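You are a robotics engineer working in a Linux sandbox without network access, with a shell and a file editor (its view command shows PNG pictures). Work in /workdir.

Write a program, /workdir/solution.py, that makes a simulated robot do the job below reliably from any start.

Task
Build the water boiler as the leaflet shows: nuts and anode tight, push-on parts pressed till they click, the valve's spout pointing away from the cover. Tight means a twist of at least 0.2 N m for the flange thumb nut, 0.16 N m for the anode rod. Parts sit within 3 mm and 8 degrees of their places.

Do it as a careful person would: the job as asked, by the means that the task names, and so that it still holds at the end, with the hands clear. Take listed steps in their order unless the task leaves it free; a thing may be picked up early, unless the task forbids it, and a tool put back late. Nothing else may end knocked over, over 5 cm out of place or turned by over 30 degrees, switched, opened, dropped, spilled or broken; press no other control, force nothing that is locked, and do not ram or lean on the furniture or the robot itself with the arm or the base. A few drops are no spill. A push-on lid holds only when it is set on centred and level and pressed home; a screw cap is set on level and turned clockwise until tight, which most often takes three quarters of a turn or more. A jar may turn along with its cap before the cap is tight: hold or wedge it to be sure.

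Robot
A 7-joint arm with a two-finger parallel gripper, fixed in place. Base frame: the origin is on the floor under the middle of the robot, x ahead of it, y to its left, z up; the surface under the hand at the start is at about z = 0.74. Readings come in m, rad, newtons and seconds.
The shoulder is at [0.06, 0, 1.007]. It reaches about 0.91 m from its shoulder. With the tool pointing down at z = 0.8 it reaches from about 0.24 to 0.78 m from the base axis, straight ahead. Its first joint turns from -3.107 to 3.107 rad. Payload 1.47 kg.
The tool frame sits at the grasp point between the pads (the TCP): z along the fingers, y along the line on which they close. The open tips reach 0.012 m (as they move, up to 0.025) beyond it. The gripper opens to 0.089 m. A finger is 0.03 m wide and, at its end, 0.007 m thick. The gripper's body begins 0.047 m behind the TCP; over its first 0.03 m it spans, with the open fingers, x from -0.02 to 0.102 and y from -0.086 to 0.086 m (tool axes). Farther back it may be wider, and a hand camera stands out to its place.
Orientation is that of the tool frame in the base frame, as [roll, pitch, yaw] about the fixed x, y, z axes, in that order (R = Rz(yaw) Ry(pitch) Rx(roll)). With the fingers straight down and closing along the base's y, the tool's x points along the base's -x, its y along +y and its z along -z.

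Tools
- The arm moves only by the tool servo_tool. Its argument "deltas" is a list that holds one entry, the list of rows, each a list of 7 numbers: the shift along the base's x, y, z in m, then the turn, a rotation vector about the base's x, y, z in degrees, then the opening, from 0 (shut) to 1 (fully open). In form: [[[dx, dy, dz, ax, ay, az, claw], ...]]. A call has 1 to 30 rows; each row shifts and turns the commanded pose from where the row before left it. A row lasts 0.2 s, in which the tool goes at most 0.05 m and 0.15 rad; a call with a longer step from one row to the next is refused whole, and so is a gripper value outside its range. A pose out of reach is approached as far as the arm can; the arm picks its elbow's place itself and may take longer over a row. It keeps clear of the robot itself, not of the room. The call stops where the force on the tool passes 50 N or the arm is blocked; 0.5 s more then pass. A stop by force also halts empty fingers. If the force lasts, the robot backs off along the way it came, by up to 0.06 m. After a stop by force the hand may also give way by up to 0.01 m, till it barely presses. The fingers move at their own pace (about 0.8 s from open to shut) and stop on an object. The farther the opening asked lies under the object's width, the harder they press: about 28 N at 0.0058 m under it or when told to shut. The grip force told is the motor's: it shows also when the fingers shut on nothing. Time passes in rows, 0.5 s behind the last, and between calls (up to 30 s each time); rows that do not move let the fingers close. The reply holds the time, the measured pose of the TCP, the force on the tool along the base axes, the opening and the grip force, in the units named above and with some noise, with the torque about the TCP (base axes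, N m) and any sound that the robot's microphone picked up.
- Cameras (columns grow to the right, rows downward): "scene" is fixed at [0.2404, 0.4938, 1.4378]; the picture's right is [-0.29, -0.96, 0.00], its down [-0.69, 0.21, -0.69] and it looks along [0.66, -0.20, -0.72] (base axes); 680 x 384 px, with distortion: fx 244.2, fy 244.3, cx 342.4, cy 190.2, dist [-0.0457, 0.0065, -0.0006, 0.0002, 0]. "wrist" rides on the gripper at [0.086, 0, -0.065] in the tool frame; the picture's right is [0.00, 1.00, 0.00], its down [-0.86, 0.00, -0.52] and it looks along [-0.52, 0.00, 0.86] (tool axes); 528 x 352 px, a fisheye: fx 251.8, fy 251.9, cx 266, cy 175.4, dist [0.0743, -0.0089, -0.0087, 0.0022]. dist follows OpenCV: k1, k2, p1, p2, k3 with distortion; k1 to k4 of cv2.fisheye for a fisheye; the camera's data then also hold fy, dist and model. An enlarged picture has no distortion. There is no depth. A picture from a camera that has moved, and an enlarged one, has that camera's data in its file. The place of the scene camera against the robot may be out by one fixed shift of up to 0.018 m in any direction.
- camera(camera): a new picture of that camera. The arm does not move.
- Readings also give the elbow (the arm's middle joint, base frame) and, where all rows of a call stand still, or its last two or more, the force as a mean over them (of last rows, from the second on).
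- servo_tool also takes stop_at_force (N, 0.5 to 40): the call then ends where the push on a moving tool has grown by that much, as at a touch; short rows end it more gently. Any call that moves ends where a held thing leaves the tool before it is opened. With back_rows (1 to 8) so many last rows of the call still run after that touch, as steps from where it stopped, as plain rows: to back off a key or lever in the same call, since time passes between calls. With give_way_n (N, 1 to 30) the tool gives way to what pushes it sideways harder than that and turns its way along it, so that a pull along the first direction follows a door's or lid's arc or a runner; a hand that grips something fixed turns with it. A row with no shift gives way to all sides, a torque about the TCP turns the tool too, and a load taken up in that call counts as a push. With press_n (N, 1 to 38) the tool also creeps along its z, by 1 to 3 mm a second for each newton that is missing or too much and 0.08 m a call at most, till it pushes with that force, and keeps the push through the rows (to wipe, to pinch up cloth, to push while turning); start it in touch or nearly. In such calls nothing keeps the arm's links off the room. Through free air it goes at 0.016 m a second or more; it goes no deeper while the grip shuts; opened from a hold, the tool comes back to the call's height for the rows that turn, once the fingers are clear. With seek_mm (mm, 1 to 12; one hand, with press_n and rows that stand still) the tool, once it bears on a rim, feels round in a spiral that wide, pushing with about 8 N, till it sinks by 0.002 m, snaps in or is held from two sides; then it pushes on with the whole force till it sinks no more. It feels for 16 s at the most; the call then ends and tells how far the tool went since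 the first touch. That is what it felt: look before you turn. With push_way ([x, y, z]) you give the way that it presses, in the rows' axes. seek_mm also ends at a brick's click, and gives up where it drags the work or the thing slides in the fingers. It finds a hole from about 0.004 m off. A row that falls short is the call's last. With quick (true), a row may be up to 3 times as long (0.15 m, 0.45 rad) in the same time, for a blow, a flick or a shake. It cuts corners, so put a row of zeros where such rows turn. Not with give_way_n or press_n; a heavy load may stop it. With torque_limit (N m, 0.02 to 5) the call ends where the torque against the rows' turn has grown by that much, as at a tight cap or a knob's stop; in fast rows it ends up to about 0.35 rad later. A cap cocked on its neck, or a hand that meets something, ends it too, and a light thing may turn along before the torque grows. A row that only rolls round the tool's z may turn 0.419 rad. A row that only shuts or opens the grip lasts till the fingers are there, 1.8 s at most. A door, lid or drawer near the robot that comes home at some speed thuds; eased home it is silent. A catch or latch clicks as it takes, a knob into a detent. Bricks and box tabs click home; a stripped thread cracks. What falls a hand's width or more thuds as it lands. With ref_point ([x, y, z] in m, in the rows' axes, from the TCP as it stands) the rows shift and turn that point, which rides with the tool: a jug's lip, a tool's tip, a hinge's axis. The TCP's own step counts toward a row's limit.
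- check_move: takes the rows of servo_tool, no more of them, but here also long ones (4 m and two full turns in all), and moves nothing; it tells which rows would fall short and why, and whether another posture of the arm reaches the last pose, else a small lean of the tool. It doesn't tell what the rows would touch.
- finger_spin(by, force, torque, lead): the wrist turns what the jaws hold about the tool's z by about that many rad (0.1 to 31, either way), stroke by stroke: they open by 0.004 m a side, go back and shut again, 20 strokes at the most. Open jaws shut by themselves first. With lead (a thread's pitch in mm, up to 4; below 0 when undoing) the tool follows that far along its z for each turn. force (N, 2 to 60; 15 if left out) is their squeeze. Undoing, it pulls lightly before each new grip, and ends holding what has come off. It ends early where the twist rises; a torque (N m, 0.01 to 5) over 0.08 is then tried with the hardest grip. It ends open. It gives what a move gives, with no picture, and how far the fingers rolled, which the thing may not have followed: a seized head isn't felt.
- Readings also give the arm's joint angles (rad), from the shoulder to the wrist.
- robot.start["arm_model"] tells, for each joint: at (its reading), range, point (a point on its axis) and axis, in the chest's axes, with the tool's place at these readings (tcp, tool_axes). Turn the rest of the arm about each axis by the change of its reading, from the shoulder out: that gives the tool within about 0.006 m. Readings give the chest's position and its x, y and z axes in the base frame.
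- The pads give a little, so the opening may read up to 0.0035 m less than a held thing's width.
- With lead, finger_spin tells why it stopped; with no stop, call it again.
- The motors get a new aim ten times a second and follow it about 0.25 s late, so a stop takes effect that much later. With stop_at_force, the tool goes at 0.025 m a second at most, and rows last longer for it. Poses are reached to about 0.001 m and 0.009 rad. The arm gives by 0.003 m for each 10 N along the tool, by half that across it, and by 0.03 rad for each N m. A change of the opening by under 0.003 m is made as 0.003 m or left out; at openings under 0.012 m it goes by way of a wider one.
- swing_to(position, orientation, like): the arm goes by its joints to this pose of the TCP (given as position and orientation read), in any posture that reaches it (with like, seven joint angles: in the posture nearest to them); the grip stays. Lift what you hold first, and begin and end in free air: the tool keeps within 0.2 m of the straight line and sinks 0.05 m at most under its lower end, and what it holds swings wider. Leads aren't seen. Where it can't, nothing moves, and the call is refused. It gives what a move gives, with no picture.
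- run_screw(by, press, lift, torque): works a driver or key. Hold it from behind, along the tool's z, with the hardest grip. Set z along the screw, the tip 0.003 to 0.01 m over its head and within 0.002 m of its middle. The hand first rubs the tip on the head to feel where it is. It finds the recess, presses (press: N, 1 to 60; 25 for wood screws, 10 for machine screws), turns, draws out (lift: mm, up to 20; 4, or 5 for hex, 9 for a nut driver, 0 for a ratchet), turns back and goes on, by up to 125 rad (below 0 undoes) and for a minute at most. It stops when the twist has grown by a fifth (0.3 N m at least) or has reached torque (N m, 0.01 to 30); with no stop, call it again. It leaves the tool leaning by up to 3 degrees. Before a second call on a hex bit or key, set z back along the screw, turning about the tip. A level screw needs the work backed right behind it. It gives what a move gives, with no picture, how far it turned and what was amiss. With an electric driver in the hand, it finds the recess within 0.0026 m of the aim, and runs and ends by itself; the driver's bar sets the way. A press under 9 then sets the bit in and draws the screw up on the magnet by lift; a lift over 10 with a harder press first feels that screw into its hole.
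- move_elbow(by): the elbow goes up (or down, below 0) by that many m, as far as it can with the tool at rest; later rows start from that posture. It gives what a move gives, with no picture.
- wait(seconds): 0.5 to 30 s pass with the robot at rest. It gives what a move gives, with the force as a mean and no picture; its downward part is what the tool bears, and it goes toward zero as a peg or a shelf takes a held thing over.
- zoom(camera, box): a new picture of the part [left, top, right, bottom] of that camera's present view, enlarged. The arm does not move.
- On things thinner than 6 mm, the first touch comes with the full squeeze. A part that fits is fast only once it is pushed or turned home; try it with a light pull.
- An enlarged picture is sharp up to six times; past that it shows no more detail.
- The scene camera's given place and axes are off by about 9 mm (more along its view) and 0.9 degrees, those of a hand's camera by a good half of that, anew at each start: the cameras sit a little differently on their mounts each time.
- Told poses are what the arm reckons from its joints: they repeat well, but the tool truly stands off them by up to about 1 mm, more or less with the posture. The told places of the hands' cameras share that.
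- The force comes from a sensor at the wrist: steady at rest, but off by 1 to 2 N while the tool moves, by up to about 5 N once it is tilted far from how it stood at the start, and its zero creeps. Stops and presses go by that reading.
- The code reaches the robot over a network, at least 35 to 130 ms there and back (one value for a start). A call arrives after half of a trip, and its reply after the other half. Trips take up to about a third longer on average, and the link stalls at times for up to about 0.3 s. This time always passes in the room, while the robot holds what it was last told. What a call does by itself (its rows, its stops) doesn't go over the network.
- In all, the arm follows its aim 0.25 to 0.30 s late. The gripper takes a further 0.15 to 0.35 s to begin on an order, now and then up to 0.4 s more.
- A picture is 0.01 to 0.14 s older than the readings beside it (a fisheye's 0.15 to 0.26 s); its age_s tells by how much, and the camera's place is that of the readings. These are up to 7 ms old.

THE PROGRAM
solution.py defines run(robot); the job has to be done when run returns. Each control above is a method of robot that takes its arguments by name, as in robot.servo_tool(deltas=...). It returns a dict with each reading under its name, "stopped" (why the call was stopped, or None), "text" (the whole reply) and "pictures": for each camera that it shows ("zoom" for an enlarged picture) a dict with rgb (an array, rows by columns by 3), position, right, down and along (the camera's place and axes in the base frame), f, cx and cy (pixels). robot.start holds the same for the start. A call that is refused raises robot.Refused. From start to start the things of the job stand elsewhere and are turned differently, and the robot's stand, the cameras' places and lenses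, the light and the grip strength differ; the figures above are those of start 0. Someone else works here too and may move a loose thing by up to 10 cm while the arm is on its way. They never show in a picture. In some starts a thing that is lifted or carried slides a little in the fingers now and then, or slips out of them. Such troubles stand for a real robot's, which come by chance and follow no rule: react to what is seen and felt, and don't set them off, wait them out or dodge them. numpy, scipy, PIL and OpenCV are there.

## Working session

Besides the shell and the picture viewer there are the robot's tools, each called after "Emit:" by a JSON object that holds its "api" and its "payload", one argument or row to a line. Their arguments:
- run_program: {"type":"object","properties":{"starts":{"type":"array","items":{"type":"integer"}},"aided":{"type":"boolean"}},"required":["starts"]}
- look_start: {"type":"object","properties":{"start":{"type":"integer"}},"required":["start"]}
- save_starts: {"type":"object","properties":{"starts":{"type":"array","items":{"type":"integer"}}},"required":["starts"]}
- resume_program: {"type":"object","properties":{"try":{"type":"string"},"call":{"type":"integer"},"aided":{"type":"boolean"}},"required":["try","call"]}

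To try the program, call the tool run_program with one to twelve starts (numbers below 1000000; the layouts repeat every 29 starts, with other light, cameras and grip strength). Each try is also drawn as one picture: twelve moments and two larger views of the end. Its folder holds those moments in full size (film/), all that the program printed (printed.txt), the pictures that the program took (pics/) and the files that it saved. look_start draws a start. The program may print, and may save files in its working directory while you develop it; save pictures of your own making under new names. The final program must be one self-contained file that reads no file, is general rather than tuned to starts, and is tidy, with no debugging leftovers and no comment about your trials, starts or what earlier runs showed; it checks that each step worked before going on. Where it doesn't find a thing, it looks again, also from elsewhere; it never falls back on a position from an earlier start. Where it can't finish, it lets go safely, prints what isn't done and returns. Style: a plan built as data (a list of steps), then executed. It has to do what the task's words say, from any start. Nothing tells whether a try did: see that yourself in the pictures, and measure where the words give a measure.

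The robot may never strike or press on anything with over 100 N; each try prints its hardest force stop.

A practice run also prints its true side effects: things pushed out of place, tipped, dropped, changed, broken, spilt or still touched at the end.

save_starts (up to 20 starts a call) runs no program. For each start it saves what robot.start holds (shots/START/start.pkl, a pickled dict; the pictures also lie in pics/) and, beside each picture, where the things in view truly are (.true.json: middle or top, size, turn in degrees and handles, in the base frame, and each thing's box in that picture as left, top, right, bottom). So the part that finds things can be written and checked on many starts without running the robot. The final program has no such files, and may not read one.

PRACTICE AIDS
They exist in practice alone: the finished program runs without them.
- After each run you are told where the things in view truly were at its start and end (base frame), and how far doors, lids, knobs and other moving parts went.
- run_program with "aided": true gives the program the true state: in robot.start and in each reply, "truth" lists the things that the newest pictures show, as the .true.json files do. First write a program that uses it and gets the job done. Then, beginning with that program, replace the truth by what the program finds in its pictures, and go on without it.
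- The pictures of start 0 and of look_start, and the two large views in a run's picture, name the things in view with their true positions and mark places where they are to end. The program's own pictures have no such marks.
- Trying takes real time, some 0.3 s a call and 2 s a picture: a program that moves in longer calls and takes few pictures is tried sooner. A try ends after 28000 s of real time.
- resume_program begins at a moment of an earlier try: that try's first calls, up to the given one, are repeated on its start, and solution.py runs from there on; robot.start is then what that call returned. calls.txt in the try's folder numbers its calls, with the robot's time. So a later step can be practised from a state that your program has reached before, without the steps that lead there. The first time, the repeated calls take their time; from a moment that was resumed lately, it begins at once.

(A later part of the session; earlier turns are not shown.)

Emit:
{"api": "run_program", "payload": {
  "starts": [229,230,231,232,233,234,235,236,237,238,239,240]
}}

```text
start 229: the program ran to its end; ended at 2012 s after 948 calls; force stops 0; side effects: none; picture: runs/042_start229/film.png
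truly, at the start (base frame, m): boiler tank middle [0.401, 0.295, 0.812], turned -48.0 degrees; flange gasket middle [0.363, 0.115, 0.746], turned -134.0 degrees; heating element middle [0.699, -0.062, 0.794], turned -43.0 degrees; insulating bush middle [0.114, 0.484, 0.746], turned 148.0 degrees; insulating bush middle [0.243, 0.422, 0.746], turned -136.0 degrees; insulating bush middle [0.095, 0.602, 0.746], turned -11.0 degrees; insulating bush middle [-0.036, 0.524, 0.746], turned 32.0 degrees; red pipe collar middle [0.284, 0.176, 0.745], turned 150.0 degrees; blue pipe collar middle [0.148, 0.738, 0.745], turned 15.0 degrees; flange thumb nut middle [0.601, 0.068, 0.747], turned -28.0 degrees; flange thumb nut middle [0.795, 0.145, 0.747], turned -70.0 degrees; flange thumb nut middle [0.575, 0.347, 0.747], turned 57.0 degrees; flange thumb nut middle [0.616, 0.233, 0.747], turned -146.0 degrees; rod thermostat middle [0.487, 0.426, 0.759], turned -75.0 degrees; terminal cover middle [0.317, 0.563, 0.779], turned -53.0 degrees; thermostat knob middle [0.223, 0.683, 0.749], turned -101.0 degrees
truly, at the end (base frame, m): boiler tank middle [0.401, 0.295, 0.812], turned -48.0 degrees; red pipe collar middle [0.284, 0.176, 0.745], turned 150.0 degrees; blue pipe collar middle [0.148, 0.738, 0.745], turned 15.0 degrees; terminal cover middle [0.354, 0.347, 0.879], turned -47.0 degrees; thermostat knob middle [0.223, 0.683, 0.749], turned -101.0 degrees; pilot lens middle [0.391, 0.216, 0.854], turned -17.0 degrees; safety valve middle [0.001, 0.614, 0.752], turned -48.0 degrees; pipe end cap middle [0.164, 0.375, 0.753], turned -102.0 degrees
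The gasket is in place.
The element is in place.
The bush is in place.
bush: the fingers did not close on the bush as they should.
The bush is in place.
The bush is in place.
The bush is in place.
The nut is in place.
The nut is in place.
The nut is in place.
The nut is in place.
The anode is in place.
The thermostat is in place.
The anode cap is in place.
The cover is in place.
The lamp is in place.
knob: the arm did not get where it was going (None).
knob: the arm did not get where it was going (None).
knob: the arm did not get where it was going (None).
knob: the arm did not get where it was going (None).
knob: the arm did not get where it was going (None).
knob: the arm did not get where it was going (None).
Not done: knob, blue collar, red collar, pipe cap, valve

start 230: the program ran to its end; ended at 2368 s after 1252 calls; force stops 1, the hardest at 50 N; side effects: none; picture: runs/042_start230/film.png
truly, at the start (base frame, m): boiler tank middle [0.473, 0.059, 0.812], turned -82.0 degrees; flange gasket middle [0.294, 0.139, 0.746], turned -138.0 degrees; heating element middle [0.418, -0.441, 0.794], turned -113.0 degrees; insulating bush middle [0.355, 0.34, 0.746], turned -177.0 degrees; insulating bush middle [0.277, 0.207, 0.746], turned -136.0 degrees; insulating bush middle [0.423, 0.299, 0.746], turned -120.0 degrees; insulating bush middle [0.271, 0.294, 0.746], turned -155.0 degrees; red pipe collar middle [0.647, 0.175, 0.745], turned 126.0 degrees; blue pipe collar middle [0.603, 0.54, 0.745], turned 87.0 degrees; flange thumb nut middle [0.576, -0.126, 0.747], turned 81.0 degrees; flange thumb nut middle [0.638, 0.03, 0.747], turned 89.0 degrees; flange thumb nut middle [0.665, -0.264, 0.747], turned 15.0 degrees; flange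 thumb nut middle [0.38, -0.313, 0.747], turned -2.0 degrees; rod thermostat middle [0.346, -0.076, 0.759], turned -79.0 degrees; terminal cover middle [0.593, 0.346, 0.779], turned -79.0 degrees; thermostat knob middle [0.298, 0.564, 0.749], turned -124.0 degrees
truly, at the end (base frame, m): boiler tank middle [0.473, 0.059, 0.812], turned -82.0 degrees; red pipe collar middle [0.539, -0.055, 0.845], turned 118.0 degrees; blue pipe collar middle [0.441, -0.068, 0.845], turned 66.0 degrees; terminal cover middle [0.464, 0.128, 0.879], turned -82.0 degrees; thermostat knob middle [0.464, 0.128, 0.929], turned -175.0 degrees; anode cap middle [0.5, 0.01, 0.853], turned 109.0 degrees; pilot lens middle [0.421, -0.001, 0.853], turned -81.0 degrees; safety valve middle [0.442, -0.076, 0.882], turned -82.0 degrees; pipe end cap middle [0.54, -0.055, 0.868], turned 6.0 degrees; rod holder middle [0.572, -0.255, 0.785], turned -61.0 degrees
The gasket is in place.
The element is in place.
The bush is in place.
The bush is in place.
The bush is in place.
The bush is in place.
The nut is in place.
The nut is in place.
The nut is in place.
The nut is in place.
The anode is in place.
The thermostat is in place.
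The anode cap is in place.
The cover is in place.
The lamp is in place.
The knob is in place.
The blue collar is in place.
The red collar is in place.
The pipe cap is in place.
The valve is in place.
The boiler is built.

start 231: the program ran to its end; ended at 2430 s after 1230 calls; force stops 0; side effects: none; picture: runs/042_start231/film.png
truly, at the start (base frame, m): boiler tank middle [0.364, 0.358, 0.812], turned -43.0 degrees; flange gasket middle [0.47, 0.117, 0.746], turned -159.0 degrees; heating element middle [0.642, 0.018, 0.794], turned -58.0 degrees; insulating bush middle [0.224, 0.206, 0.746], turned 167.0 degrees; insulating bush middle [0.425, 0.551, 0.746], turned 88.0 degrees; insulating bush middle [0.287, 0.265, 0.746], turned -139.0 degrees; insulating bush middle [0.356, 0.555, 0.746], turned -160.0 degrees; red pipe collar middle [0.242, 0.286, 0.745], turned 46.0 degrees; blue pipe collar middle [0.064, 0.735, 0.745], turned 138.0 degrees; flange thumb nut middle [0.46, 0.472, 0.747], turned -114.0 degrees; flange thumb nut middle [0.558, 0.379, 0.747], turned -21.0 degrees; flange thumb nut middle [0.52, 0.18, 0.747], turned 40.0 degrees; flange thumb nut middle [0.818, 0.173, 0.747], turned 76.0 degrees; rod thermostat middle [0.319, 0.152, 0.759], turned -109.0 degrees; terminal cover middle [0.2, 0.582, 0.779], turned -141.0 degrees; thermostat knob middle [-0.026, 0.494, 0.749], turned 76.0 degrees
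truly, at the end (base frame, m): boiler tank middle [0.365, 0.358, 0.812], turned -43.0 degrees; red pipe collar middle [0.488, 0.313, 0.845], turned -103.0 degrees; blue pipe collar middle [0.42, 0.239, 0.845], turned 94.0 degrees; terminal cover middle [0.313, 0.406, 0.879], turned -132.0 degrees; thermostat knob middle [0.313, 0.406, 0.929], turned 123.0 degrees; anode cap middle [0.416, 0.338, 0.853], turned -153.0 degrees; pilot lens middle [0.362, 0.279, 0.853], turned -2.0 degrees; safety valve middle [0.426, 0.234, 0.882], turned -42.0 degrees; pipe end cap middle [0.488, 0.312, 0.868], turned -58.0 degrees; rod holder middle [0.615, 0.201, 0.785], turned -43.0 degrees; element holder middle [0.642, 0.018, 0.777], turned -58.0 degrees
The gasket is in place.
The element is in place.
The bush is in place.
The bush is in place.
The bush is in place.
The bush is in place.
The nut is in place.
The nut is in place.
The nut is in place.
The nut is in place.
The anode is in place.
The thermostat is in place.
The anode cap is in place.
The cover is in place.
The lamp is in place.
The knob is in place.
The blue collar is in place.
The red collar is in place.
The pipe cap is in place.
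The valve is in place.
The boiler is built.

start 232: the program ran to its end; ended at 2375 s after 1211 calls; force stops 1, the hardest at 50 N; side effects: none; picture: runs/042_start232/film.png
truly, at the start (base frame, m): boiler tank middle [0.505, 0.05, 0.812], turned -91.0 degrees; flange gasket middle [0.679, -0.133, 0.746], turned -87.0 degrees; heating element middle [0.356, -0.414, 0.794], turned -85.0 degrees; insulating bush middle [0.342, 0.352, 0.746], turned -173.0 degrees; insulating bush middle [0.531, 0.25, 0.746], turned 11.0 degrees; insulating bush middle [0.415, 0.47, 0.746], turned 83.0 degrees; insulating bush middle [0.309, 0.188, 0.746], turned -112.0 degrees; red pipe collar middle [0.334, 0.093, 0.745], turned 51.0 degrees; blue pipe collar middle [0.533, 0.489, 0.745], turned -131.0 degrees; flange thumb nut middle [0.298, -0.116, 0.747], turned 12.0 degrees; flange thumb nut middle [0.354, -0.178, 0.747], turned -82.0 degrees; flange thumb nut middle [0.65, -0.362, 0.747], turned 51.0 degrees; rod thermostat middle [0.651, -0.004, 0.759], turned 74.0 degrees; terminal cover middle [0.729, 0.37, 0.779], turned 119.0 degrees; thermostat knob middle [0.595, 0.521, 0.749], turned -94.0 degrees; anode rod middle [0.269, -0.249, 0.749], turned -129.0 degrees
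truly, at the end (base frame, m): boiler tank middle [0.505, 0.05, 0.812], turned -91.0 degrees; red pipe collar middle [0.553, -0.072, 0.845], turned 50.0 degrees; blue pipe collar middle [0.453, -0.07, 0.845], turned -134.0 degrees; terminal cover middle [0.507, 0.12, 0.879], turned 88.0 degrees; thermostat knob middle [0.507, 0.12, 0.928], turned -122.0 degrees; anode cap middle [0.524, -0.002, 0.853], turned 1.0 degrees; pilot lens middle [0.444, -0.001, 0.853], turned -61.0 degrees; safety valve middle [0.453, -0.078, 0.882], turned -91.0 degrees; pipe end cap middle [0.553, -0.073, 0.868], turned 83.0 degrees; rod holder middle [0.538, -0.237, 0.785], turned -91.0 degrees; element holder middle [0.356, -0.414, 0.777], turned -85.0 degrees
The gasket is in place.
The element is in place.
The bush is in place.
The bush is in place.
The bush is in place.
The bush is in place.
The nut is in place.
The nut is in place.
The nut is in place.
The nut is in place.
The anode is in place.
The thermostat is in place.
The anode cap is in place.
The cover is in place.
The lamp is in place.
The knob is in place.
The blue collar is in place.
The red collar is in place.
The pipe cap is in place.
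valve: the valve is not in the fingers.
The valve is in place.
The boiler is built.

start 233: the program ran to its end; ended at 575 s after 371 calls; force stops 0; side effects: none; picture: runs/042_start233/film.png
truly, at the start (base frame, m): boiler tank middle [0.5, 0.242, 0.812], turned -53.0 degrees; flange gasket middle [0.622, -0.001, 0.746], turned 120.0 degrees; heating element middle [0.656, -0.215, 0.794], turned -51.0 degrees; insulating bush middle [0.226, 0.669, 0.746], turned -173.0 degrees; insulating bush middle [0.168, 0.327, 0.746], turned 146.0 degrees; insulating bush middle [0.306, 0.249, 0.746], turned 18.0 degrees; insulating bush middle [0.535, 0.599, 0.746], turned -7.0 degrees; red pipe collar middle [0.145, 0.47, 0.745], turned -46.0 degrees; blue pipe collar middle [0.287, 0.435, 0.745], turned -36.0 degrees; flange thumb nut middle [0.851, -0.024, 0.747], turned 2.0 degrees; flange thumb nut middle [0.691, -0.076, 0.747], turned -155.0 degrees; flange thumb nut middle [0.454, 0.017, 0.747], turned -77.0 degrees; flange thumb nut middle [0.701, 0.209, 0.747], turned 147.0 degrees; rod thermostat middle [0.384, 0.111, 0.759], turned -67.0 degrees; terminal cover middle [0.41, 0.507, 0.779], turned -148.0 degrees; thermostat knob middle [0.228, 0.367, 0.749], turned 154.0 degrees
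truly, at the end (base frame, m): boiler tank middle [0.5, 0.242, 0.812], turned -53.0 degrees; heating element middle [0.458, 0.298, 0.831], turned 36.0 degrees; insulating bush middle [0.466, 0.356, 0.862], turned -174.0 degrees; insulating bush middle [0.4, 0.307, 0.862], turned -126.0 degrees; insulating bush middle [0.535, 0.599, 0.746], turned -7.0 degrees; red pipe collar middle [0.145, 0.47, 0.745], turned -46.0 degrees; blue pipe collar middle [0.287, 0.435, 0.745], turned -36.0 degrees; flange thumb nut middle [0.851, -0.024, 0.747], turned 2.0 degrees; flange thumb nut middle [0.691, -0.076, 0.747], turned -155.0 degrees; flange thumb nut middle [0.701, 0.209, 0.747], turned 147.0 degrees; rod thermostat middle [0.384, 0.111, 0.759], turned -67.0 degrees; terminal cover middle [0.41, 0.507, 0.779], turned -148.0 degrees; thermostat knob middle [0.228, 0.367, 0.749], turned 154.0 degrees; anode rod middle [0.623, 0.286, 0.752], turned -157.0 degrees; anode cap middle [0.126, 0.657, 0.753], turned 180.0 degrees; safety valve middle [0.234, 0.562, 0.752], turned -34.0 degrees
The gasket is in place.
element: the element is not in the fingers.
The element is in place.
The bush is in place.
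The bush is in place.
bush: the bush is not in the fingers.
The bush is in place.
bush: no way was found to take the bush.
bush: no way was found to take the bush.
bush: no way was found to take the bush.
bush: no way was found to take the bush.
bush: no way was found to take the bush.
bush: no way was found to take the bush.
Not done: bush, nut, nut, nut, nut, anode, thermostat, anode cap, cover, lamp, knob, blue collar, red collar, pipe cap, valve

start 234: the program ran to its end; ended at 2324 s after 1201 calls; force stops 0; side effects: none; picture: runs/042_start234/film.png
truly, at the start (base frame, m): boiler tank middle [0.425, 0.368, 0.812], turned -38.0 degrees; flange gasket middle [0.842, 0.047, 0.746], turned -99.0 degrees; heating element middle [0.655, -0.04, 0.794], turned -80.0 degrees; insulating bush middle [0.619, 0.377, 0.746], turned -147.0 degrees; insulating bush middle [0.483, 0.538, 0.746], turned 91.0 degrees; insulating bush middle [0.195, 0.451, 0.746], turned 59.0 degrees; insulating bush middle [0.151, 0.486, 0.746], turned 174.0 degrees; red pipe collar middle [0.137, 0.581, 0.745], turned -170.0 degrees; blue pipe collar middle [0.062, 0.728, 0.745], turned 67.0 degrees; flange thumb nut middle [0.206, 0.37, 0.747], turned -46.0 degrees; flange thumb nut middle [0.394, 0.106, 0.747], turned 147.0 degrees; flange thumb nut middle [0.503, 0.021, 0.747], turned 86.0 degrees; rod thermostat middle [0.342, 0.184, 0.759], turned -163.0 degrees; terminal cover middle [0.283, 0.651, 0.779], turned 83.0 degrees; thermostat knob middle [0.017, 0.507, 0.749], turned 138.0 degrees; anode rod middle [0.596, 0.104, 0.752], turned -36.0 degrees
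truly, at the end (base frame, m): boiler tank middle [0.424, 0.368, 0.812], turned -38.0 degrees; heating element middle [0.371, 0.412, 0.831], turned -38.0 degrees; insulating bush middle [0.362, 0.471, 0.862], turned -110.0 degrees; insulating bush middle [0.428, 0.418, 0.862], turned 53.0 degrees; insulating bush middle [0.31, 0.405, 0.862], turned 20.0 degrees; insulating bush middle [0.376, 0.352, 0.862], turned 135.0 degrees; red pipe collar middle [0.137, 0.581, 0.745], turned -170.0 degrees; blue pipe collar middle [0.062, 0.728, 0.745], turned 67.0 degrees; flange thumb nut middle [0.311, 0.405, 0.875], turned -171.0 degrees; flange thumb nut middle [0.429, 0.418, 0.875], turned 165.0 degrees; flange thumb nut middle [0.376, 0.353, 0.875], turned 154.0 degrees; flange thumb nut middle [0.363, 0.471, 0.875], turned -63.0 degrees; rod thermostat middle [0.371, 0.412, 0.862], turned 93.0 degrees; terminal cover middle [0.14, 0.48, 0.779], turned 90.0 degrees; thermostat knob middle [0.017, 0.507, 0.749], turned 138.0 degrees; anode rod middle [0.478, 0.352, 0.818], turned 128.0 degrees
gasket: the gasket is not in the fingers.
The gasket is in place.
The element is in place.
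The bush is in place.
The bush is in place.
The bush is in place.
The bush is in place.
The nut is in place.
The nut is in place.
The nut is in place.
The nut is in place.
The anode is in place.
The thermostat is in place.
anode cap: the anode cap is not in the fingers.
anode cap: the arm did not get where it was going (None).
While getting clear: the arm did not get where it was going (None).
While getting clear: the arm did not get where it was going (None).
While getting clear: the arm did not get where it was going (None).
anode cap: the arm did not get where it was going (None).
anode cap: the arm did not get where it was going (None).
anode cap: the arm did not get where it was going (None).
anode cap: the arm did not get where it was going (None).
anode cap: the arm did not get where it was going (None).
Not done: anode cap, cover, lamp, knob, blue collar, red collar, pipe cap, valve

start 235: the program ran to its end; ended at 2691 s after 1364 calls; force stops 0; side effects: none; picture: runs/042_start235/film.png
truly, at the start (base frame, m): boiler tank middle [0.495, -0.085, 0.812], turned -91.0 degrees; flange gasket middle [0.348, -0.249, 0.746], turned -104.0 degrees; heating element middle [0.347, -0.503, 0.794], turned -88.0 degrees; insulating bush middle [0.316, -0.091, 0.746], turned 56.0 degrees; insulating bush middle [0.403, 0.132, 0.746], turned -174.0 degrees; insulating bush middle [0.562, 0.316, 0.746], turned 99.0 degrees; insulating bush middle [0.579, 0.222, 0.746], turned 46.0 degrees; red pipe collar middle [0.356, 0.004, 0.745], turned -27.0 degrees; blue pipe collar middle [0.435, 0.469, 0.745], turned 48.0 degrees; flange thumb nut middle [0.663, -0.192, 0.747], turned -57.0 degrees; flange thumb nut middle [0.366, -0.145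, 0.747], turned -92.0 degrees; flange thumb nut middle [0.506, -0.535, 0.747], turned -154.0 degrees; flange thumb nut middle [0.453, -0.575, 0.747], turned 33.0 degrees; rod thermostat middle [0.381, -0.35, 0.759], turned -180.0 degrees; terminal cover middle [0.682, 0.069, 0.779], turned -92.0 degrees; thermostat knob middle [0.529, 0.137, 0.749], turned 11.0 degrees
truly, at the end (base frame, m): boiler tank middle [0.494, -0.084, 0.812], turned -90.0 degrees; red pipe collar middle [0.544, -0.207, 0.845], turned 122.0 degrees; blue pipe collar middle [0.444, -0.207, 0.845], turned -29.0 degrees; terminal cover middle [0.495, -0.014, 0.879], turned -90.0 degrees; thermostat knob middle [0.495, -0.014, 0.929], turned -50.0 degrees; anode cap middle [0.514, -0.136, 0.853], turned 17.0 degrees; pilot lens middle [0.434, -0.136, 0.853], turned -79.0 degrees; safety valve middle [0.444, -0.214, 0.882], turned -90.0 degrees; pipe end cap middle [0.544, -0.207, 0.868], turned 159.0 degrees; rod holder middle [0.547, -0.376, 0.785], turned -91.0 degrees; element holder middle [0.347, -0.503, 0.777], turned -88.0 degrees
The gasket is in place.
The element is in place.
The bush is in place.
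The bush is in place.
The bush is in place.
The bush is in place.
The nut is in place.
nut: the nut is not in the fingers.
The nut is in place.
The nut is in place.
The nut is in place.
The anode is in place.
The thermostat is in place.
The anode cap is in place.
The cover is in place.
The lamp is in place.
The knob is in place.
The blue collar is in place.
The red collar is in place.
The pipe cap is in place.
The valve is in place.
The boiler is built.

start 236: the program ran to its end; ended at 2498 s after 1282 calls; force stops 0; side effects: none; picture: runs/042_start236/film.png
truly, at the start (base frame, m): boiler tank middle [0.419, 0.453, 0.812], turned -56.0 degrees; flange gasket middle [0.394, 0.14, 0.746], turned 162.0 degrees; heating element middle [0.615, 0.06, 0.794], turned -68.0 degrees; insulating bush middle [0.148, 0.782, 0.746], turned -1.0 degrees; insulating bush middle [0.272, 0.301, 0.746], turned 47.0 degrees; insulating bush middle [0.172, 0.365, 0.746], turned 32.0 degrees; insulating bush middle [0.145, 0.52, 0.746], turned -69.0 degrees; red pipe collar middle [0.046, 0.516, 0.745], turned 67.0 degrees; blue pipe collar middle [0.172, 0.632, 0.745], turned -41.0 degrees; flange thumb nut middle [0.69, 0.262, 0.747], turned -139.0 degrees; flange thumb nut middle [0.726, 0.126, 0.747], turned 130.0 degrees; flange thumb nut middle [0.487, 0.17, 0.747], turned -15.0 degrees; flange thumb nut middle [0.53, 0.225, 0.747], turned 39.0 degrees; rod thermostat middle [0.659, 0.372, 0.759], turned -165.0 degrees; terminal cover middle [0.252, 0.693, 0.779], turned -44.0 degrees; thermostat knob middle [0.098, 0.464, 0.749], turned -117.0 degrees
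truly, at the end (base frame, m): boiler tank middle [0.419, 0.453, 0.812], turned -56.0 degrees; red pipe collar middle [0.528, 0.38, 0.845], turned 86.0 degrees; blue pipe collar middle [0.445, 0.324, 0.845], turned -48.0 degrees; terminal cover middle [0.38, 0.511, 0.879], turned -57.0 degrees; thermostat knob middle [0.38, 0.512, 0.929], turned -159.0 degrees; anode cap middle [0.464, 0.421, 0.853], turned 75.0 degrees; pilot lens middle [0.398, 0.377, 0.853], turned -10.0 degrees; safety valve middle [0.449, 0.318, 0.882], turned -56.0 degrees; pipe end cap middle [0.528, 0.379, 0.868], turned 1.0 degrees; rod holder middle [0.607, 0.231, 0.785], turned -45.0 degrees; element holder middle [0.615, 0.06, 0.777], turned -68.0 degrees
The gasket is in place.
The element is in place.
The bush is in place.
The bush is in place.
The bush is in place.
The bush is in place.
The nut is in place.
The nut is in place.
The nut is in place.
The nut is in place.
The anode is in place.
The thermostat is in place.
The anode cap is in place.
The cover is in place.
The lamp is in place.
The knob is in place.
The blue collar is in place.
The red collar is in place.
The pipe cap is in place.
The valve is in place.
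The boiler is built.

start 237: the program ran to its end; ended at 2507 s after 1243 calls; force stops 0; side effects: none; picture: runs/042_start237/film.png
truly, at the start (base frame, m): boiler tank middle [0.477, 0.067, 0.812], turned -86.0 degrees; flange gasket middle [0.318, -0.149, 0.746], turned 163.0 degrees; heating element middle [0.367, -0.358, 0.794], turned -93.0 degrees; insulating bush middle [0.455, 0.408, 0.746], turned -165.0 degrees; insulating bush middle [0.321, 0.176, 0.746], turned -101.0 degrees; insulating bush middle [0.41, 0.441, 0.746], turned -42.0 degrees; insulating bush middle [0.278, 0.39, 0.746], turned -150.0 degrees; blue pipe collar middle [0.296, 0.285, 0.745], turned -158.0 degrees; flange thumb nut middle [0.64, -0.122, 0.747], turned -172.0 degrees; flange thumb nut middle [0.635, -0.05, 0.747], turned -157.0 degrees; flange thumb nut middle [0.327, 0.033, 0.747], turned -58.0 degrees; flange thumb nut middle [0.61, -0.422, 0.747], turned -91.0 degrees; rod thermostat middle [0.469, -0.248, 0.759], turned -89.0 degrees; terminal cover middle [0.589, 0.351, 0.779], turned -116.0 degrees; thermostat knob middle [0.327, 0.125, 0.749], turned 143.0 degrees; anode rod middle [0.609, -0.23, 0.751], turned 19.0 degrees
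truly, at the end (base frame, m): boiler tank middle [0.477, 0.067, 0.812], turned -86.0 degrees; red pipe collar middle [0.535, -0.052, 0.845], turned -124.0 degrees; blue pipe collar middle [0.435, -0.059, 0.845], turned 116.0 degrees; terminal cover middle [0.473, 0.137, 0.879], turned -176.0 degrees; thermostat knob middle [0.473, 0.137, 0.929], turned -3.0 degrees; anode cap middle [0.501, 0.016, 0.853], turned -38.0 degrees; pilot lens middle [0.421, 0.011, 0.853], turned -102.0 degrees; safety valve middle [0.436, -0.066, 0.882], turned -87.0 degrees; pipe end cap middle [0.535, -0.052, 0.868], turned -13.0 degrees; rod holder middle [0.531, -0.23, 0.785], turned -88.0 degrees; element holder middle [0.367, -0.358, 0.777], turned -93.0 degrees
The gasket is in place.
The element is in place.
The bush is in place.
The bush is in place.
The bush is in place.
The bush is in place.
The nut is in place.
The nut is in place.
The nut is in place.
The nut is in place.
The anode is in place.
The thermostat is in place.
The anode cap is in place.
The cover is in place.
The lamp is in place.
The knob is in place.
The blue collar is in place.
The red collar is in place.
The pipe cap is in place.
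The valve is in place.
The boiler is built.

start 238: the program ran to its end; ended at 2509 s after 1290 calls; force stops 0; side effects: none; picture: runs/042_start238/film.png
truly, at the start (base frame, m): boiler tank middle [0.457, 0.309, 0.812], turned -52.0 degrees; flange gasket middle [0.585, -0.032, 0.746], turned -85.0 degrees; heating element middle [0.654, -0.133, 0.794], turned -58.0 degrees; insulating bush middle [0.397, 0.169, 0.746], turned 170.0 degrees; insulating bush middle [0.322, 0.498, 0.746], turned 9.0 degrees; insulating bush middle [0.161, 0.45, 0.746], turned 169.0 degrees; insulating bush middle [0.295, 0.752, 0.746], turned -36.0 degrees; red pipe collar middle [0.153, 0.556, 0.745], turned -114.0 degrees; blue pipe collar middle [0.045, 0.621, 0.745], turned 85.0 degrees; flange thumb nut middle [0.517, 0.055, 0.747], turned -39.0 degrees; flange thumb nut middle [0.773, 0.105, 0.747], turned 127.0 degrees; flange thumb nut middle [0.411, 0.088, 0.747], turned 52.0 degrees; flange thumb nut middle [0.822, -0.011, 0.747], turned -146.0 degrees; rod thermostat middle [0.604, 0.389, 0.759], turned -100.0 degrees; terminal cover middle [0.39, 0.654, 0.779], turned 48.0 degrees; thermostat knob middle [0.21, 0.601, 0.749], turned 25.0 degrees
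truly, at the end (base frame, m): boiler tank middle [0.457, 0.309, 0.812], turned -52.0 degrees; red pipe collar middle [0.572, 0.245, 0.845], turned -151.0 degrees; blue pipe collar middle [0.493, 0.183, 0.845], turned 43.0 degrees; terminal cover middle [0.414, 0.364, 0.879], turned 37.0 degrees; thermostat knob middle [0.414, 0.364, 0.929], turned -10.0 degrees; anode cap middle [0.505, 0.281, 0.853], turned 71.0 degrees; pilot lens middle [0.442, 0.231, 0.853], turned 1.0 degrees; safety valve middle [0.499, 0.177, 0.882], turned -52.0 degrees; pipe end cap middle [0.572, 0.244, 0.868], turned -156.0 degrees; rod holder middle [0.68, 0.115, 0.785], turned -52.0 degrees
The gasket is in place.
The element is in place.
The bush is in place.
bush: the fingers did not close on the bush as they should.
The bush is in place.
The bush is in place.
The bush is in place.
The nut is in place.
The nut is in place.
The nut is in place.
The nut is in place.
The anode is in place.
The thermostat is in place.
The anode cap is in place.
The cover is in place.
The lamp is in place.
The knob is in place.
The blue collar is in place.
The red collar is in place.
The pipe cap is in place.
The valve is in place.
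The boiler is built.

start 239: the program ran to its end; ended at 2560 s after 1294 calls; force stops 0; side effects: none; picture: runs/042_start239/film.png
truly, at the start (base frame, m): boiler tank middle [0.501, 0.052, 0.812], turned -95.0 degrees; flange gasket middle [0.583, -0.29, 0.746], turned 132.0 degrees; heating element middle [0.3, -0.368, 0.794], turned -95.0 degrees; insulating bush middle [0.397, 0.207, 0.746], turned -104.0 degrees; insulating bush middle [0.312, 0.226, 0.746], turned 117.0 degrees; insulating bush middle [0.416, 0.248, 0.746], turned 98.0 degrees; red pipe collar middle [0.316, 0.03, 0.745], turned 105.0 degrees; blue pipe collar middle [0.398, 0.303, 0.745], turned -47.0 degrees; flange thumb nut middle [0.335, -0.049, 0.747], turned -56.0 degrees; flange thumb nut middle [0.654, -0.324, 0.747], turned -105.0 degrees; flange thumb nut middle [0.281, -0.253, 0.747], turned 64.0 degrees; flange thumb nut middle [0.294, -0.175, 0.747], turned -69.0 degrees; rod thermostat middle [0.423, -0.31, 0.759], turned 96.0 degrees; terminal cover middle [0.567, 0.316, 0.779], turned -81.0 degrees; thermostat knob middle [0.329, 0.283, 0.749], turned 23.0 degrees; anode rod middle [0.608, -0.131, 0.752], turned 127.0 degrees
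truly, at the end (base frame, m): boiler tank middle [0.501, 0.052, 0.812], turned -95.0 degrees; red pipe collar middle [0.539, -0.074, 0.845], turned 85.0 degrees; blue pipe collar middle [0.439, -0.065, 0.845], turned -98.0 degrees; terminal cover middle [0.507, 0.122, 0.879], turned -95.0 degrees; thermostat knob middle [0.507, 0.122, 0.929], turned -12.0 degrees; anode cap middle [0.516, -0.001, 0.853], turned 125.0 degrees; pilot lens middle [0.436, 0.006, 0.853], turned -96.0 degrees; safety valve middle [0.439, -0.072, 0.882], turned -96.0 degrees; pipe end cap middle [0.539, -0.074, 0.868], turned -102.0 degrees; rod holder middle [0.498, -0.252, 0.785], turned -96.0 degrees; element holder middle [0.3, -0.368, 0.777], turned -95.0 degrees
The gasket is in place.
The element is in place.
The bush is in place.
The bush is in place.
The bush is in place.
The bush is in place.
The nut is in place.
The nut is in place.
The nut is in place.
The nut is in place.
The anode is in place.
The thermostat is in place.
The anode cap is in place.
The cover is in place.
The lamp is in place.
The knob is in place.
blue collar: the blue collar is caught on its way.
The blue collar is in place.
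The red collar is in place.
The pipe cap is in place.
The valve is in place.
The boiler is built.

start 240: the program ran to its end; ended at 2424 s after 1258 calls; force stops 0; side effects: none; picture: runs/042_start240/film.png
truly, at the start (base frame, m): boiler tank middle [0.602, 0.026, 0.812], turned 96.0 degrees; flange gasket middle [0.534, -0.445, 0.746], turned 47.0 degrees; heating element middle [0.359, -0.444, 0.794], turned -98.0 degrees; insulating bush middle [0.404, 0.31, 0.746], turned -52.0 degrees; insulating bush middle [0.319, 0.426, 0.746], turned 27.0 degrees; insulating bush middle [0.321, 0.565, 0.746], turned -136.0 degrees; insulating bush middle [0.455, 0.139, 0.746], turned -5.0 degrees; red pipe collar middle [0.36, 0.223, 0.745], turned 13.0 degrees; blue pipe collar middle [0.728, 0.306, 0.745], turned -125.0 degrees; flange thumb nut middle [0.355, -0.054, 0.747], turned -21.0 degrees; flange thumb nut middle [0.454, 0.062, 0.747], turned -9.0 degrees; flange thumb nut middle [0.327, 0.045, 0.747], turned -94.0 degrees; flange thumb nut middle [0.341, -0.105, 0.747], turned 176.0 degrees; rod thermostat middle [0.83, -0.388, 0.759], turned 43.0 degrees; terminal cover middle [0.562, 0.297, 0.779], turned -97.0 degrees; thermostat knob middle [0.506, 0.502, 0.749], turned -87.0 degrees
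truly, at the end (base frame, m): boiler tank middle [0.602, 0.026, 0.812], turned 97.0 degrees; red pipe collar middle [0.538, 0.142, 0.845], turned -2.0 degrees; blue pipe collar middle [0.637, 0.153, 0.845], turned -154.0 degrees; terminal cover middle [0.61, -0.043, 0.879], turned -173.0 degrees; thermostat knob middle [0.61, -0.043, 0.929], turned -140.0 degrees; anode cap middle [0.576, 0.076, 0.853], turned -73.0 degrees; pilot lens middle [0.656, 0.085, 0.853], turned 77.0 degrees; safety valve middle [0.637, 0.161, 0.882], turned 96.0 degrees; pipe end cap middle [0.538, 0.142, 0.868], turned 28.0 degrees; water boiler leaflet middle [0.832, 0.003, 0.873], turned -88.0 degrees
The gasket is in place.
The element is in place.
The bush is in place.
The bush is in place.
The bush is in place.
The bush is in place.
nut: the fingers did not close on the nut as they should.
The nut is in place.
The nut is in place.
The nut is in place.
The nut is in place.
The anode is in place.
The thermostat is in place.
The anode cap is in place.
The cover is in place.
The lamp is in place.
The knob is in place.
The blue collar is in place.
red collar: the red collar is caught on its way.
The red collar is in place.
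The pipe cap is in place.
The valve is in place.
The boiler is built.
```

```bash
cd /workdir && cp -al runs/042_* keep/; ls keep/042_start229 keep/042_start229/film; tail -75 keep/042_start229/calls.txt | cut -c1-140 | paste - - - ; grep -ho '"name": "rod holder"[^}]*' shots/27/pics/*.true.json | head -1 | cut -c1-200; python3 - <<'E'
exec(open('dev.py').read())
print({k:v for k,v in true_of(27)['rod holder'].items()})
E
```

```text
keep/042_start229:
calls.txt
film
film.png
pics
printed.txt
solution.py

keep/042_start229/film:
00_0s.png
01_45s.png
02_90s.png
03_180s.png
04_290s.png
05_453s.png
06_703s.png
07_888s.png
08_1099s.png
09_1356s.png
10_1676s.png
11_2012s.png
874 1910.8 s servo_tool	875 1910.9 s zoom	876 1911.8 s servo_tool
877 1914.2 s servo_tool	878 1915.1 s servo_tool	879 1915.2 s zoom
880 1917.9 s servo_tool	881 1918.8 s servo_tool	882 1919.6 s servo_tool
883 1919.7 s zoom	884 1923.2 s servo_tool	885 1924.0 s servo_tool
886 1924.2 s zoom	887 1929.2 s servo_tool	888 1934.2 s servo_tool
889 1935.1 s servo_tool	890 1936.2 s servo_tool	891 1936.3 s zoom
892 1937.2 s servo_tool	893 1940.1 s servo_tool	894 1941.6 s servo_tool
895 1942.4 s servo_tool	896 1943.7 s servo_tool	897 1944.8 s servo_tool
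898 1950.0 s servo_tool	899 1950.9 s servo_tool	900 1951.9 s servo_tool
901 1952.1 s zoom	902 1952.3 s zoom	903 1954.5 s servo_tool
904 1956.2 s servo_tool	905 1957.5 s servo_tool	906 1958.9 s servo_tool
907 1960.4 s servo_tool	908 1961.3 s servo_tool	909 1967.8 s servo_tool
910 1968.6 s servo_tool	911 1969.6 s servo_tool	912 1972.5 s servo_tool
913 1973.7 s servo_tool	914 1975.2 s servo_tool	915 1976.8 s servo_tool
916 1977.0 s zoom	917 1977.9 s zoom	918 1983.3 s servo_tool
919 1985.0 s servo_tool	920 1985.9 s servo_tool	921 1986.8 s servo_tool
922 1987.9 s servo_tool	923 1989.1 s servo_tool	924 1989.9 s servo_tool
925 1990.8 s servo_tool	926 1991.8 s servo_tool	927 1992.7 s servo_tool
928 1993.8 s servo_tool	929 1994.7 s servo_tool	930 1995.5 s servo_tool
931 1996.4 s servo_tool	932 1997.2 s servo_tool	933 1998.2 s servo_tool
934 1999.0 s servo_tool	935 1999.9 s servo_tool	936 2000.7 s servo_tool
937 2001.5 s servo_tool	938 2002.5 s servo_tool	939 2003.3 s servo_tool
940 2004.4 s servo_tool	941 2005.2 s servo_tool	942 2006.2 s servo_tool
943 2007.2 s servo_tool	944 2008.1 s servo_tool	945 2008.9 s servo_tool
946 2009.7 s servo_tool	947 2010.6 s servo_tool	948 2011.5 s servo_toolTraceback (most recent call last):
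  File "<stdin>", line 2, in <module>
KeyError: 'rod holder'
```

View /workdir/runs/042_start229/film.png

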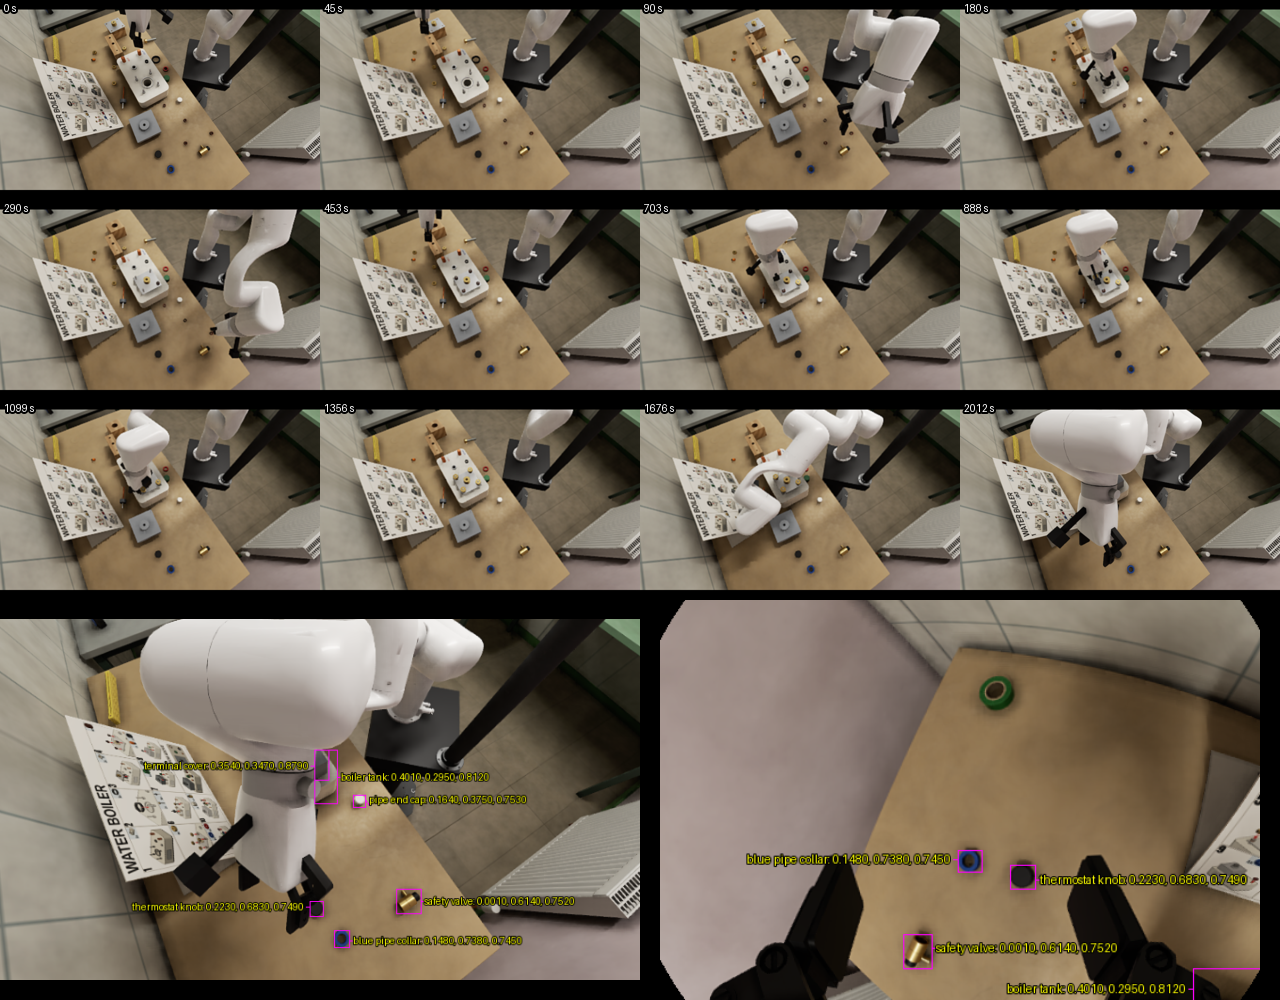

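```bash
cd /workdir && tail -150 keep/042_start234/calls.txt | awk '{printf "%s:%s%s ", $1, $2, ($4=="servo_tool"?"":"/"substr($4,1,4))}'; echo; python3 - <<'E'
import cv2,numpy as np
a=[cv2.imread(f'/workdir/keep/042_start{s}/film.png')[600:] for s in (233,234)]
cv2.imwrite('/workdir/v/a.png',np.vstack(a))
E
grep -h "rod holder" -A0 keep/0*_start{27,201}/printed.txt 2>/dev/null | head -2
```

```text
1052:2130.7/move 1053:2131.6/move 1054:2132.4/move 1055:2133.9 1056:2141.7 1057:2148.2 1058:2154.8 1059:2158.2 1060:2159.1/move 1061:2160.0/move 1062:2160.9/move 1063:2161.9 1064:2162.8/move 1065:2163.7/move 1066:2164.6/move 1067:2165.6 1068:2166.5/move 1069:2167.3/move 1070:2168.2/move 1071:2169.2 1072:2170.1/move 1073:2171.0/move 1074:2171.9/move 1075:2173.9 1076:2181.7 1077:2188.2 1078:2194.7 1079:2195.6/move 1080:2196.5/move 1081:2197.3/move 1082:2198.5 1083:2199.4/move 1084:2200.3/move 1085:2201.2/move 1086:2202.0 1087:2202.9/move 1088:2203.8/move 1089:2204.7/move 1090:2205.7 1091:2206.6/move 1092:2207.5/move 1093:2208.4/move 1094:2210.3 1095:2217.9 1096:2224.9 1097:2229.5 1098:2230.4/move 1099:2231.3/move 1100:2232.2/move 1101:2233.2 1102:2234.1/move 1103:2235.0/move 1104:2235.9/move 1105:2236.8 1106:2237.7/move 1107:2238.6/move 1108:2239.5/move 1109:2240.3 1110:2241.2/move 1111:2242.1/move 1112:2243.0/move 1113:2245.9 1114:2246.9 1115:2248.1 1116:2249.6 1117:2250.5/move 1118:2251.4/move 1119:2252.3/move 1120:2253.1 1121:2253.9/move 1122:2254.8/move 1123:2255.7/move 1124:2256.5 1125:2257.4/move 1126:2258.3/move 1127:2259.2/move 1128:2260.0 1129:2260.8/move 1130:2261.7/move 1131:2262.6/move 1132:2263.4 1133:2264.3 1134:2265.2/move 1135:2266.1/move 1136:2267.0/move 1137:2267.8 1138:2268.7/move 1139:2269.6/move 1140:2270.5/move 1141:2271.2 1142:2272.1/move 1143:2273.0/move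 1144:2273.9/move 1145:2274.7 1146:2275.6/move 1147:2276.5/move 1148:2277.4/move 1149:2278.2 1150:2279.2 1151:2280.0/move 1152:2280.9/move 1153:2281.8/move 1154:2282.6 1155:2283.5/move 1156:2284.4/move 1157:2285.3/move 1158:2286.1 1159:2287.0/move 1160:2287.9/move 1161:2288.7/move 1162:2289.5 1163:2290.4/move 1164:2291.3/move 1165:2292.2/move 1166:2293.0 1167:2293.9 1168:2294.8/move 1169:2295.7/move 1170:2296.6/move 1171:2297.4 1172:2298.3/move 1173:2299.2/move 1174:2300.0/move 1175:2300.8 1176:2301.7/move 1177:2302.6/move 1178:2303.5/move 1179:2304.3 1180:2305.2/move 1181:2306.1/move 1182:2307.0/move 1183:2307.8 1184:2308.7 1185:2309.6/move 1186:2310.5/move 1187:2311.4/move 1188:2312.2 1189:2313.3/move 1190:2314.2/move 1191:2315.1/move 1192:2315.9 1193:2316.8/move 1194:2317.7/move 1195:2318.6/move 1196:2319.4 1197:2320.3/move 1198:2321.2/move 1199:2322.1/move 1200:2322.9 1201:2323.7 
```

View /workdir/runs/042_start234/film.png

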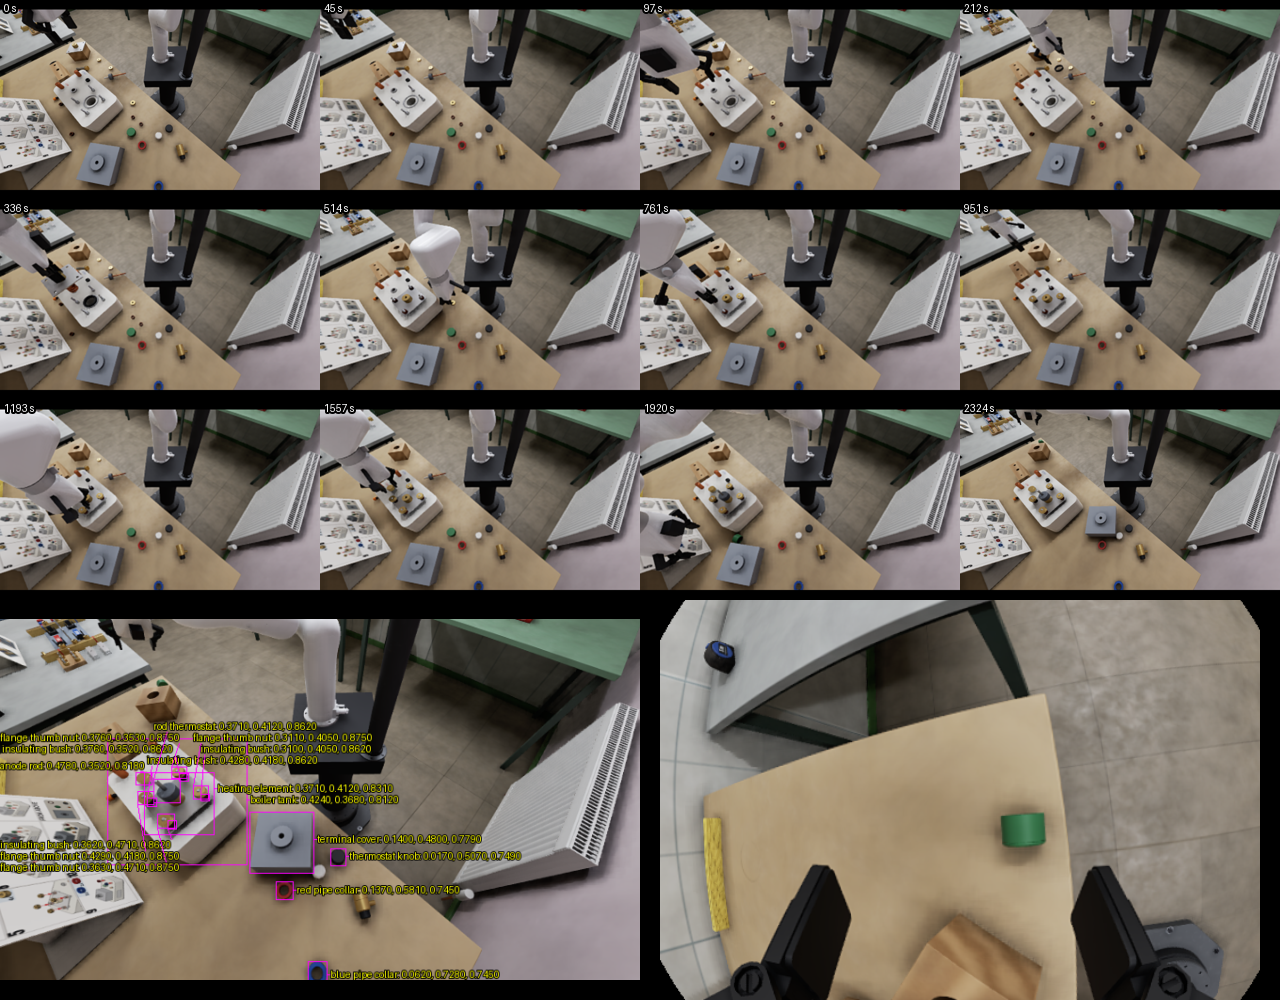

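```bash
cd /workdir && sed -n '985,1056p' keep/042_start234/calls.txt | awk '{printf "%s:%s%s ", $1, $2, ($4=="servo_tool"?"":"/"substr($4,1,4))}'; echo; cat > ex/x6.py <<'E'

def run(robot):
    s=robot.start
    _print(s['text'])
    pickle.dump({k:v for k,v in s.items() if k!='pictures'},open('start.pkl','wb'))
E
./mk.sh ex/x6.py; python3 - <<'E'
exec(open('dev.py').read())
for s,k in ((229,6),(234,12),(233,12)):
    for f in sorted(glob.glob(f'keep/042_start{s}/pics/*_zoom.json'),key=lambda f:int(os.path.basename(f).split('_')[0]))[-k:]:
        d=json.load(open(f)); T=camera_pose(d)@inverse(NOM); print(s,os.path.basename(f),T[:3,3].round(3),'z',T[:3,2].round(2),'x',T[:3,0].round(2))
E
```

```text
985:2032.2 986:2032.2/zoom 987:2033.2 988:2036.0 989:2037.9 990:2038.7 991:2039.9 992:2041.4 993:2048.0 994:2050.1 995:2050.9 996:2051.9 997:2051.9/zoom 998:2052.8 999:2054.2 1000:2055.6 1001:2056.9 1002:2058.5 1003:2060.9 1004:2061.7 1005:2062.5 1006:2062.5/zoom 1007:2066.8 1008:2067.6 1009:2068.4 1010:2068.4/zoom 1011:2071.9 1012:2072.7 1013:2072.7/zoom 1014:2073.6 1015:2075.8 1016:2076.6 1017:2076.6/zoom 1018:2078.7 1019:2079.5 1020:2080.2 1021:2080.3/zoom 1022:2083.8 1023:2084.5 1024:2084.6/zoom 1025:2095.4 1026:2096.6/move 1027:2097.9/move 1028:2099.1/move 1029:2100.0 1030:2101.0 1031:2101.0/zoom 1032:2101.9 1033:2104.7 1034:2106.6 1035:2107.4 1036:2108.6 1037:2109.7 1038:2117.6 1039:2118.8 1040:2119.7/move 1041:2120.6/move 1042:2121.4/move 1043:2122.4 1044:2123.3/move 1045:2124.2/move 1046:2125.1/move 1047:2126.1 1048:2127.0/move 1049:2127.9/move 1050:2128.8/move 1051:2129.8 1052:2130.7/move 1053:2131.6/move 1054:2132.4/move 1055:2133.9 1056:2141.7 
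229 952_zoom.json [0.517 0.047 0.814] z [-0. -0. -1.] x [-0.74  0.67 -0.  ]
229 957_zoom.json [0.521 0.023 0.832] z [ 0.77  0.01 -0.64] x [0.64 0.01 0.77]
229 967_zoom.json [0.411 0.204 0.904] z [-0.55  0.35 -0.76] x [ 0.64 -0.41 -0.65]
229 968_zoom.json [0.411 0.204 0.904] z [-0.55  0.35 -0.76] x [ 0.64 -0.41 -0.65]
229 983_zoom.json [0.392 0.216 0.931] z [-0.  0. -1.] x [ 0.89 -0.46 -0.  ]
229 984_zoom.json [0.392 0.216 0.931] z [-0.  0. -1.] x [ 0.89 -0.46 -0.  ]
234 1040_zoom.json [0.309 0.498 0.933] z [ 0.14  0.28 -0.95] x [0.42 0.85 0.32]
234 1044_zoom.json [0.321 0.598 0.848] z [ 0. -0. -1.] x [-0.32  0.95 -0.  ]
234 1048_zoom.json [0.253 0.524 0.892] z [ 0. -0. -1.] x [-0.95 -0.31 -0.  ]
234 1053_zoom.json [0.321 0.557 0.838] z [ 0.17 -0.05 -0.98] x [-0.93  0.31 -0.17]
234 1064_zoom.json [0.537 0.1   0.802] z [-0.17  0.   -0.99] x [ 0.99  0.   -0.17]
234 1073_zoom.json [0.461 0.088 1.021] z [ 0.31  0.07 -0.95] x [0.93 0.2  0.32]
234 1077_zoom.json [0.495 0.061 0.848] z [-0.  0. -1.] x [-0.54 -0.84  0.  ]
234 1080_zoom.json [0.562 0.076 0.848] z [-0. -0. -1.] x [ 0.84 -0.54 -0.  ]
234 1084_zoom.json [0.461 0.09  0.875] z [ 0.31  0.07 -0.95] x [0.93 0.2  0.32]
234 1088_zoom.json [0.546 0.144 0.848] z [-0.  0. -1.] x [ 0.54  0.84 -0.  ]
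234 1091_zoom.json [0.479 0.128 0.848] z [-0.  0. -1.] x [-0.84  0.54  0.  ]
234 1098_zoom.json [0.501 0.102 0.829] z [ 0.77 -0.   -0.64] x [ 0.64 -0.    0.77]
233 370_zoom.json [0.429 0.589 0.892] z [-0.    0.01 -1.  ] x [-0.99 -0.12 -0.  ]
233 375_zoom.json [0.496 0.547 1.003] z [ 0.2   0.26 -0.94] x [0.59 0.74 0.33]
233 380_zoom.json [0.497 0.547 1.004] z [ 0.2   0.26 -0.94] x [0.59 0.74 0.33]
233 382_zoom.json [0.497 0.547 1.004] z [ 0.2   0.26 -0.94] x [0.59 0.74 0.33]
233 387_zoom.json [0.497 0.547 1.004] z [ 0.2   0.26 -0.94] x [0.59 0.74 0.33]
233 389_zoom.json [0.497 0.547 1.004] z [ 0.2   0.26 -0.94] x [0.59 0.74 0.33]
233 395_zoom.json [0.496 0.546 1.004] z [ 0.2   0.26 -0.94] x [0.59 0.74 0.33]
233 397_zoom.json [0.496 0.546 1.004] z [ 0.2   0.26 -0.94] x [0.59 0.74 0.33]
233 402_zoom.json [0.496 0.547 1.004] z [ 0.2   0.26 -0.94] x [0.59 0.74 0.33]
233 404_zoom.json [0.496 0.547 1.004] z [ 0.2   0.26 -0.94] x [0.59 0.74 0.33]
233 409_zoom.json [0.497 0.547 1.004] z [ 0.2   0.26 -0.94] x [0.59 0.74 0.33]
233 412_zoom.json [0.497 0.547 1.004] z [ 0.2   0.26 -0.94] x [0.59 0.74 0.33]
```

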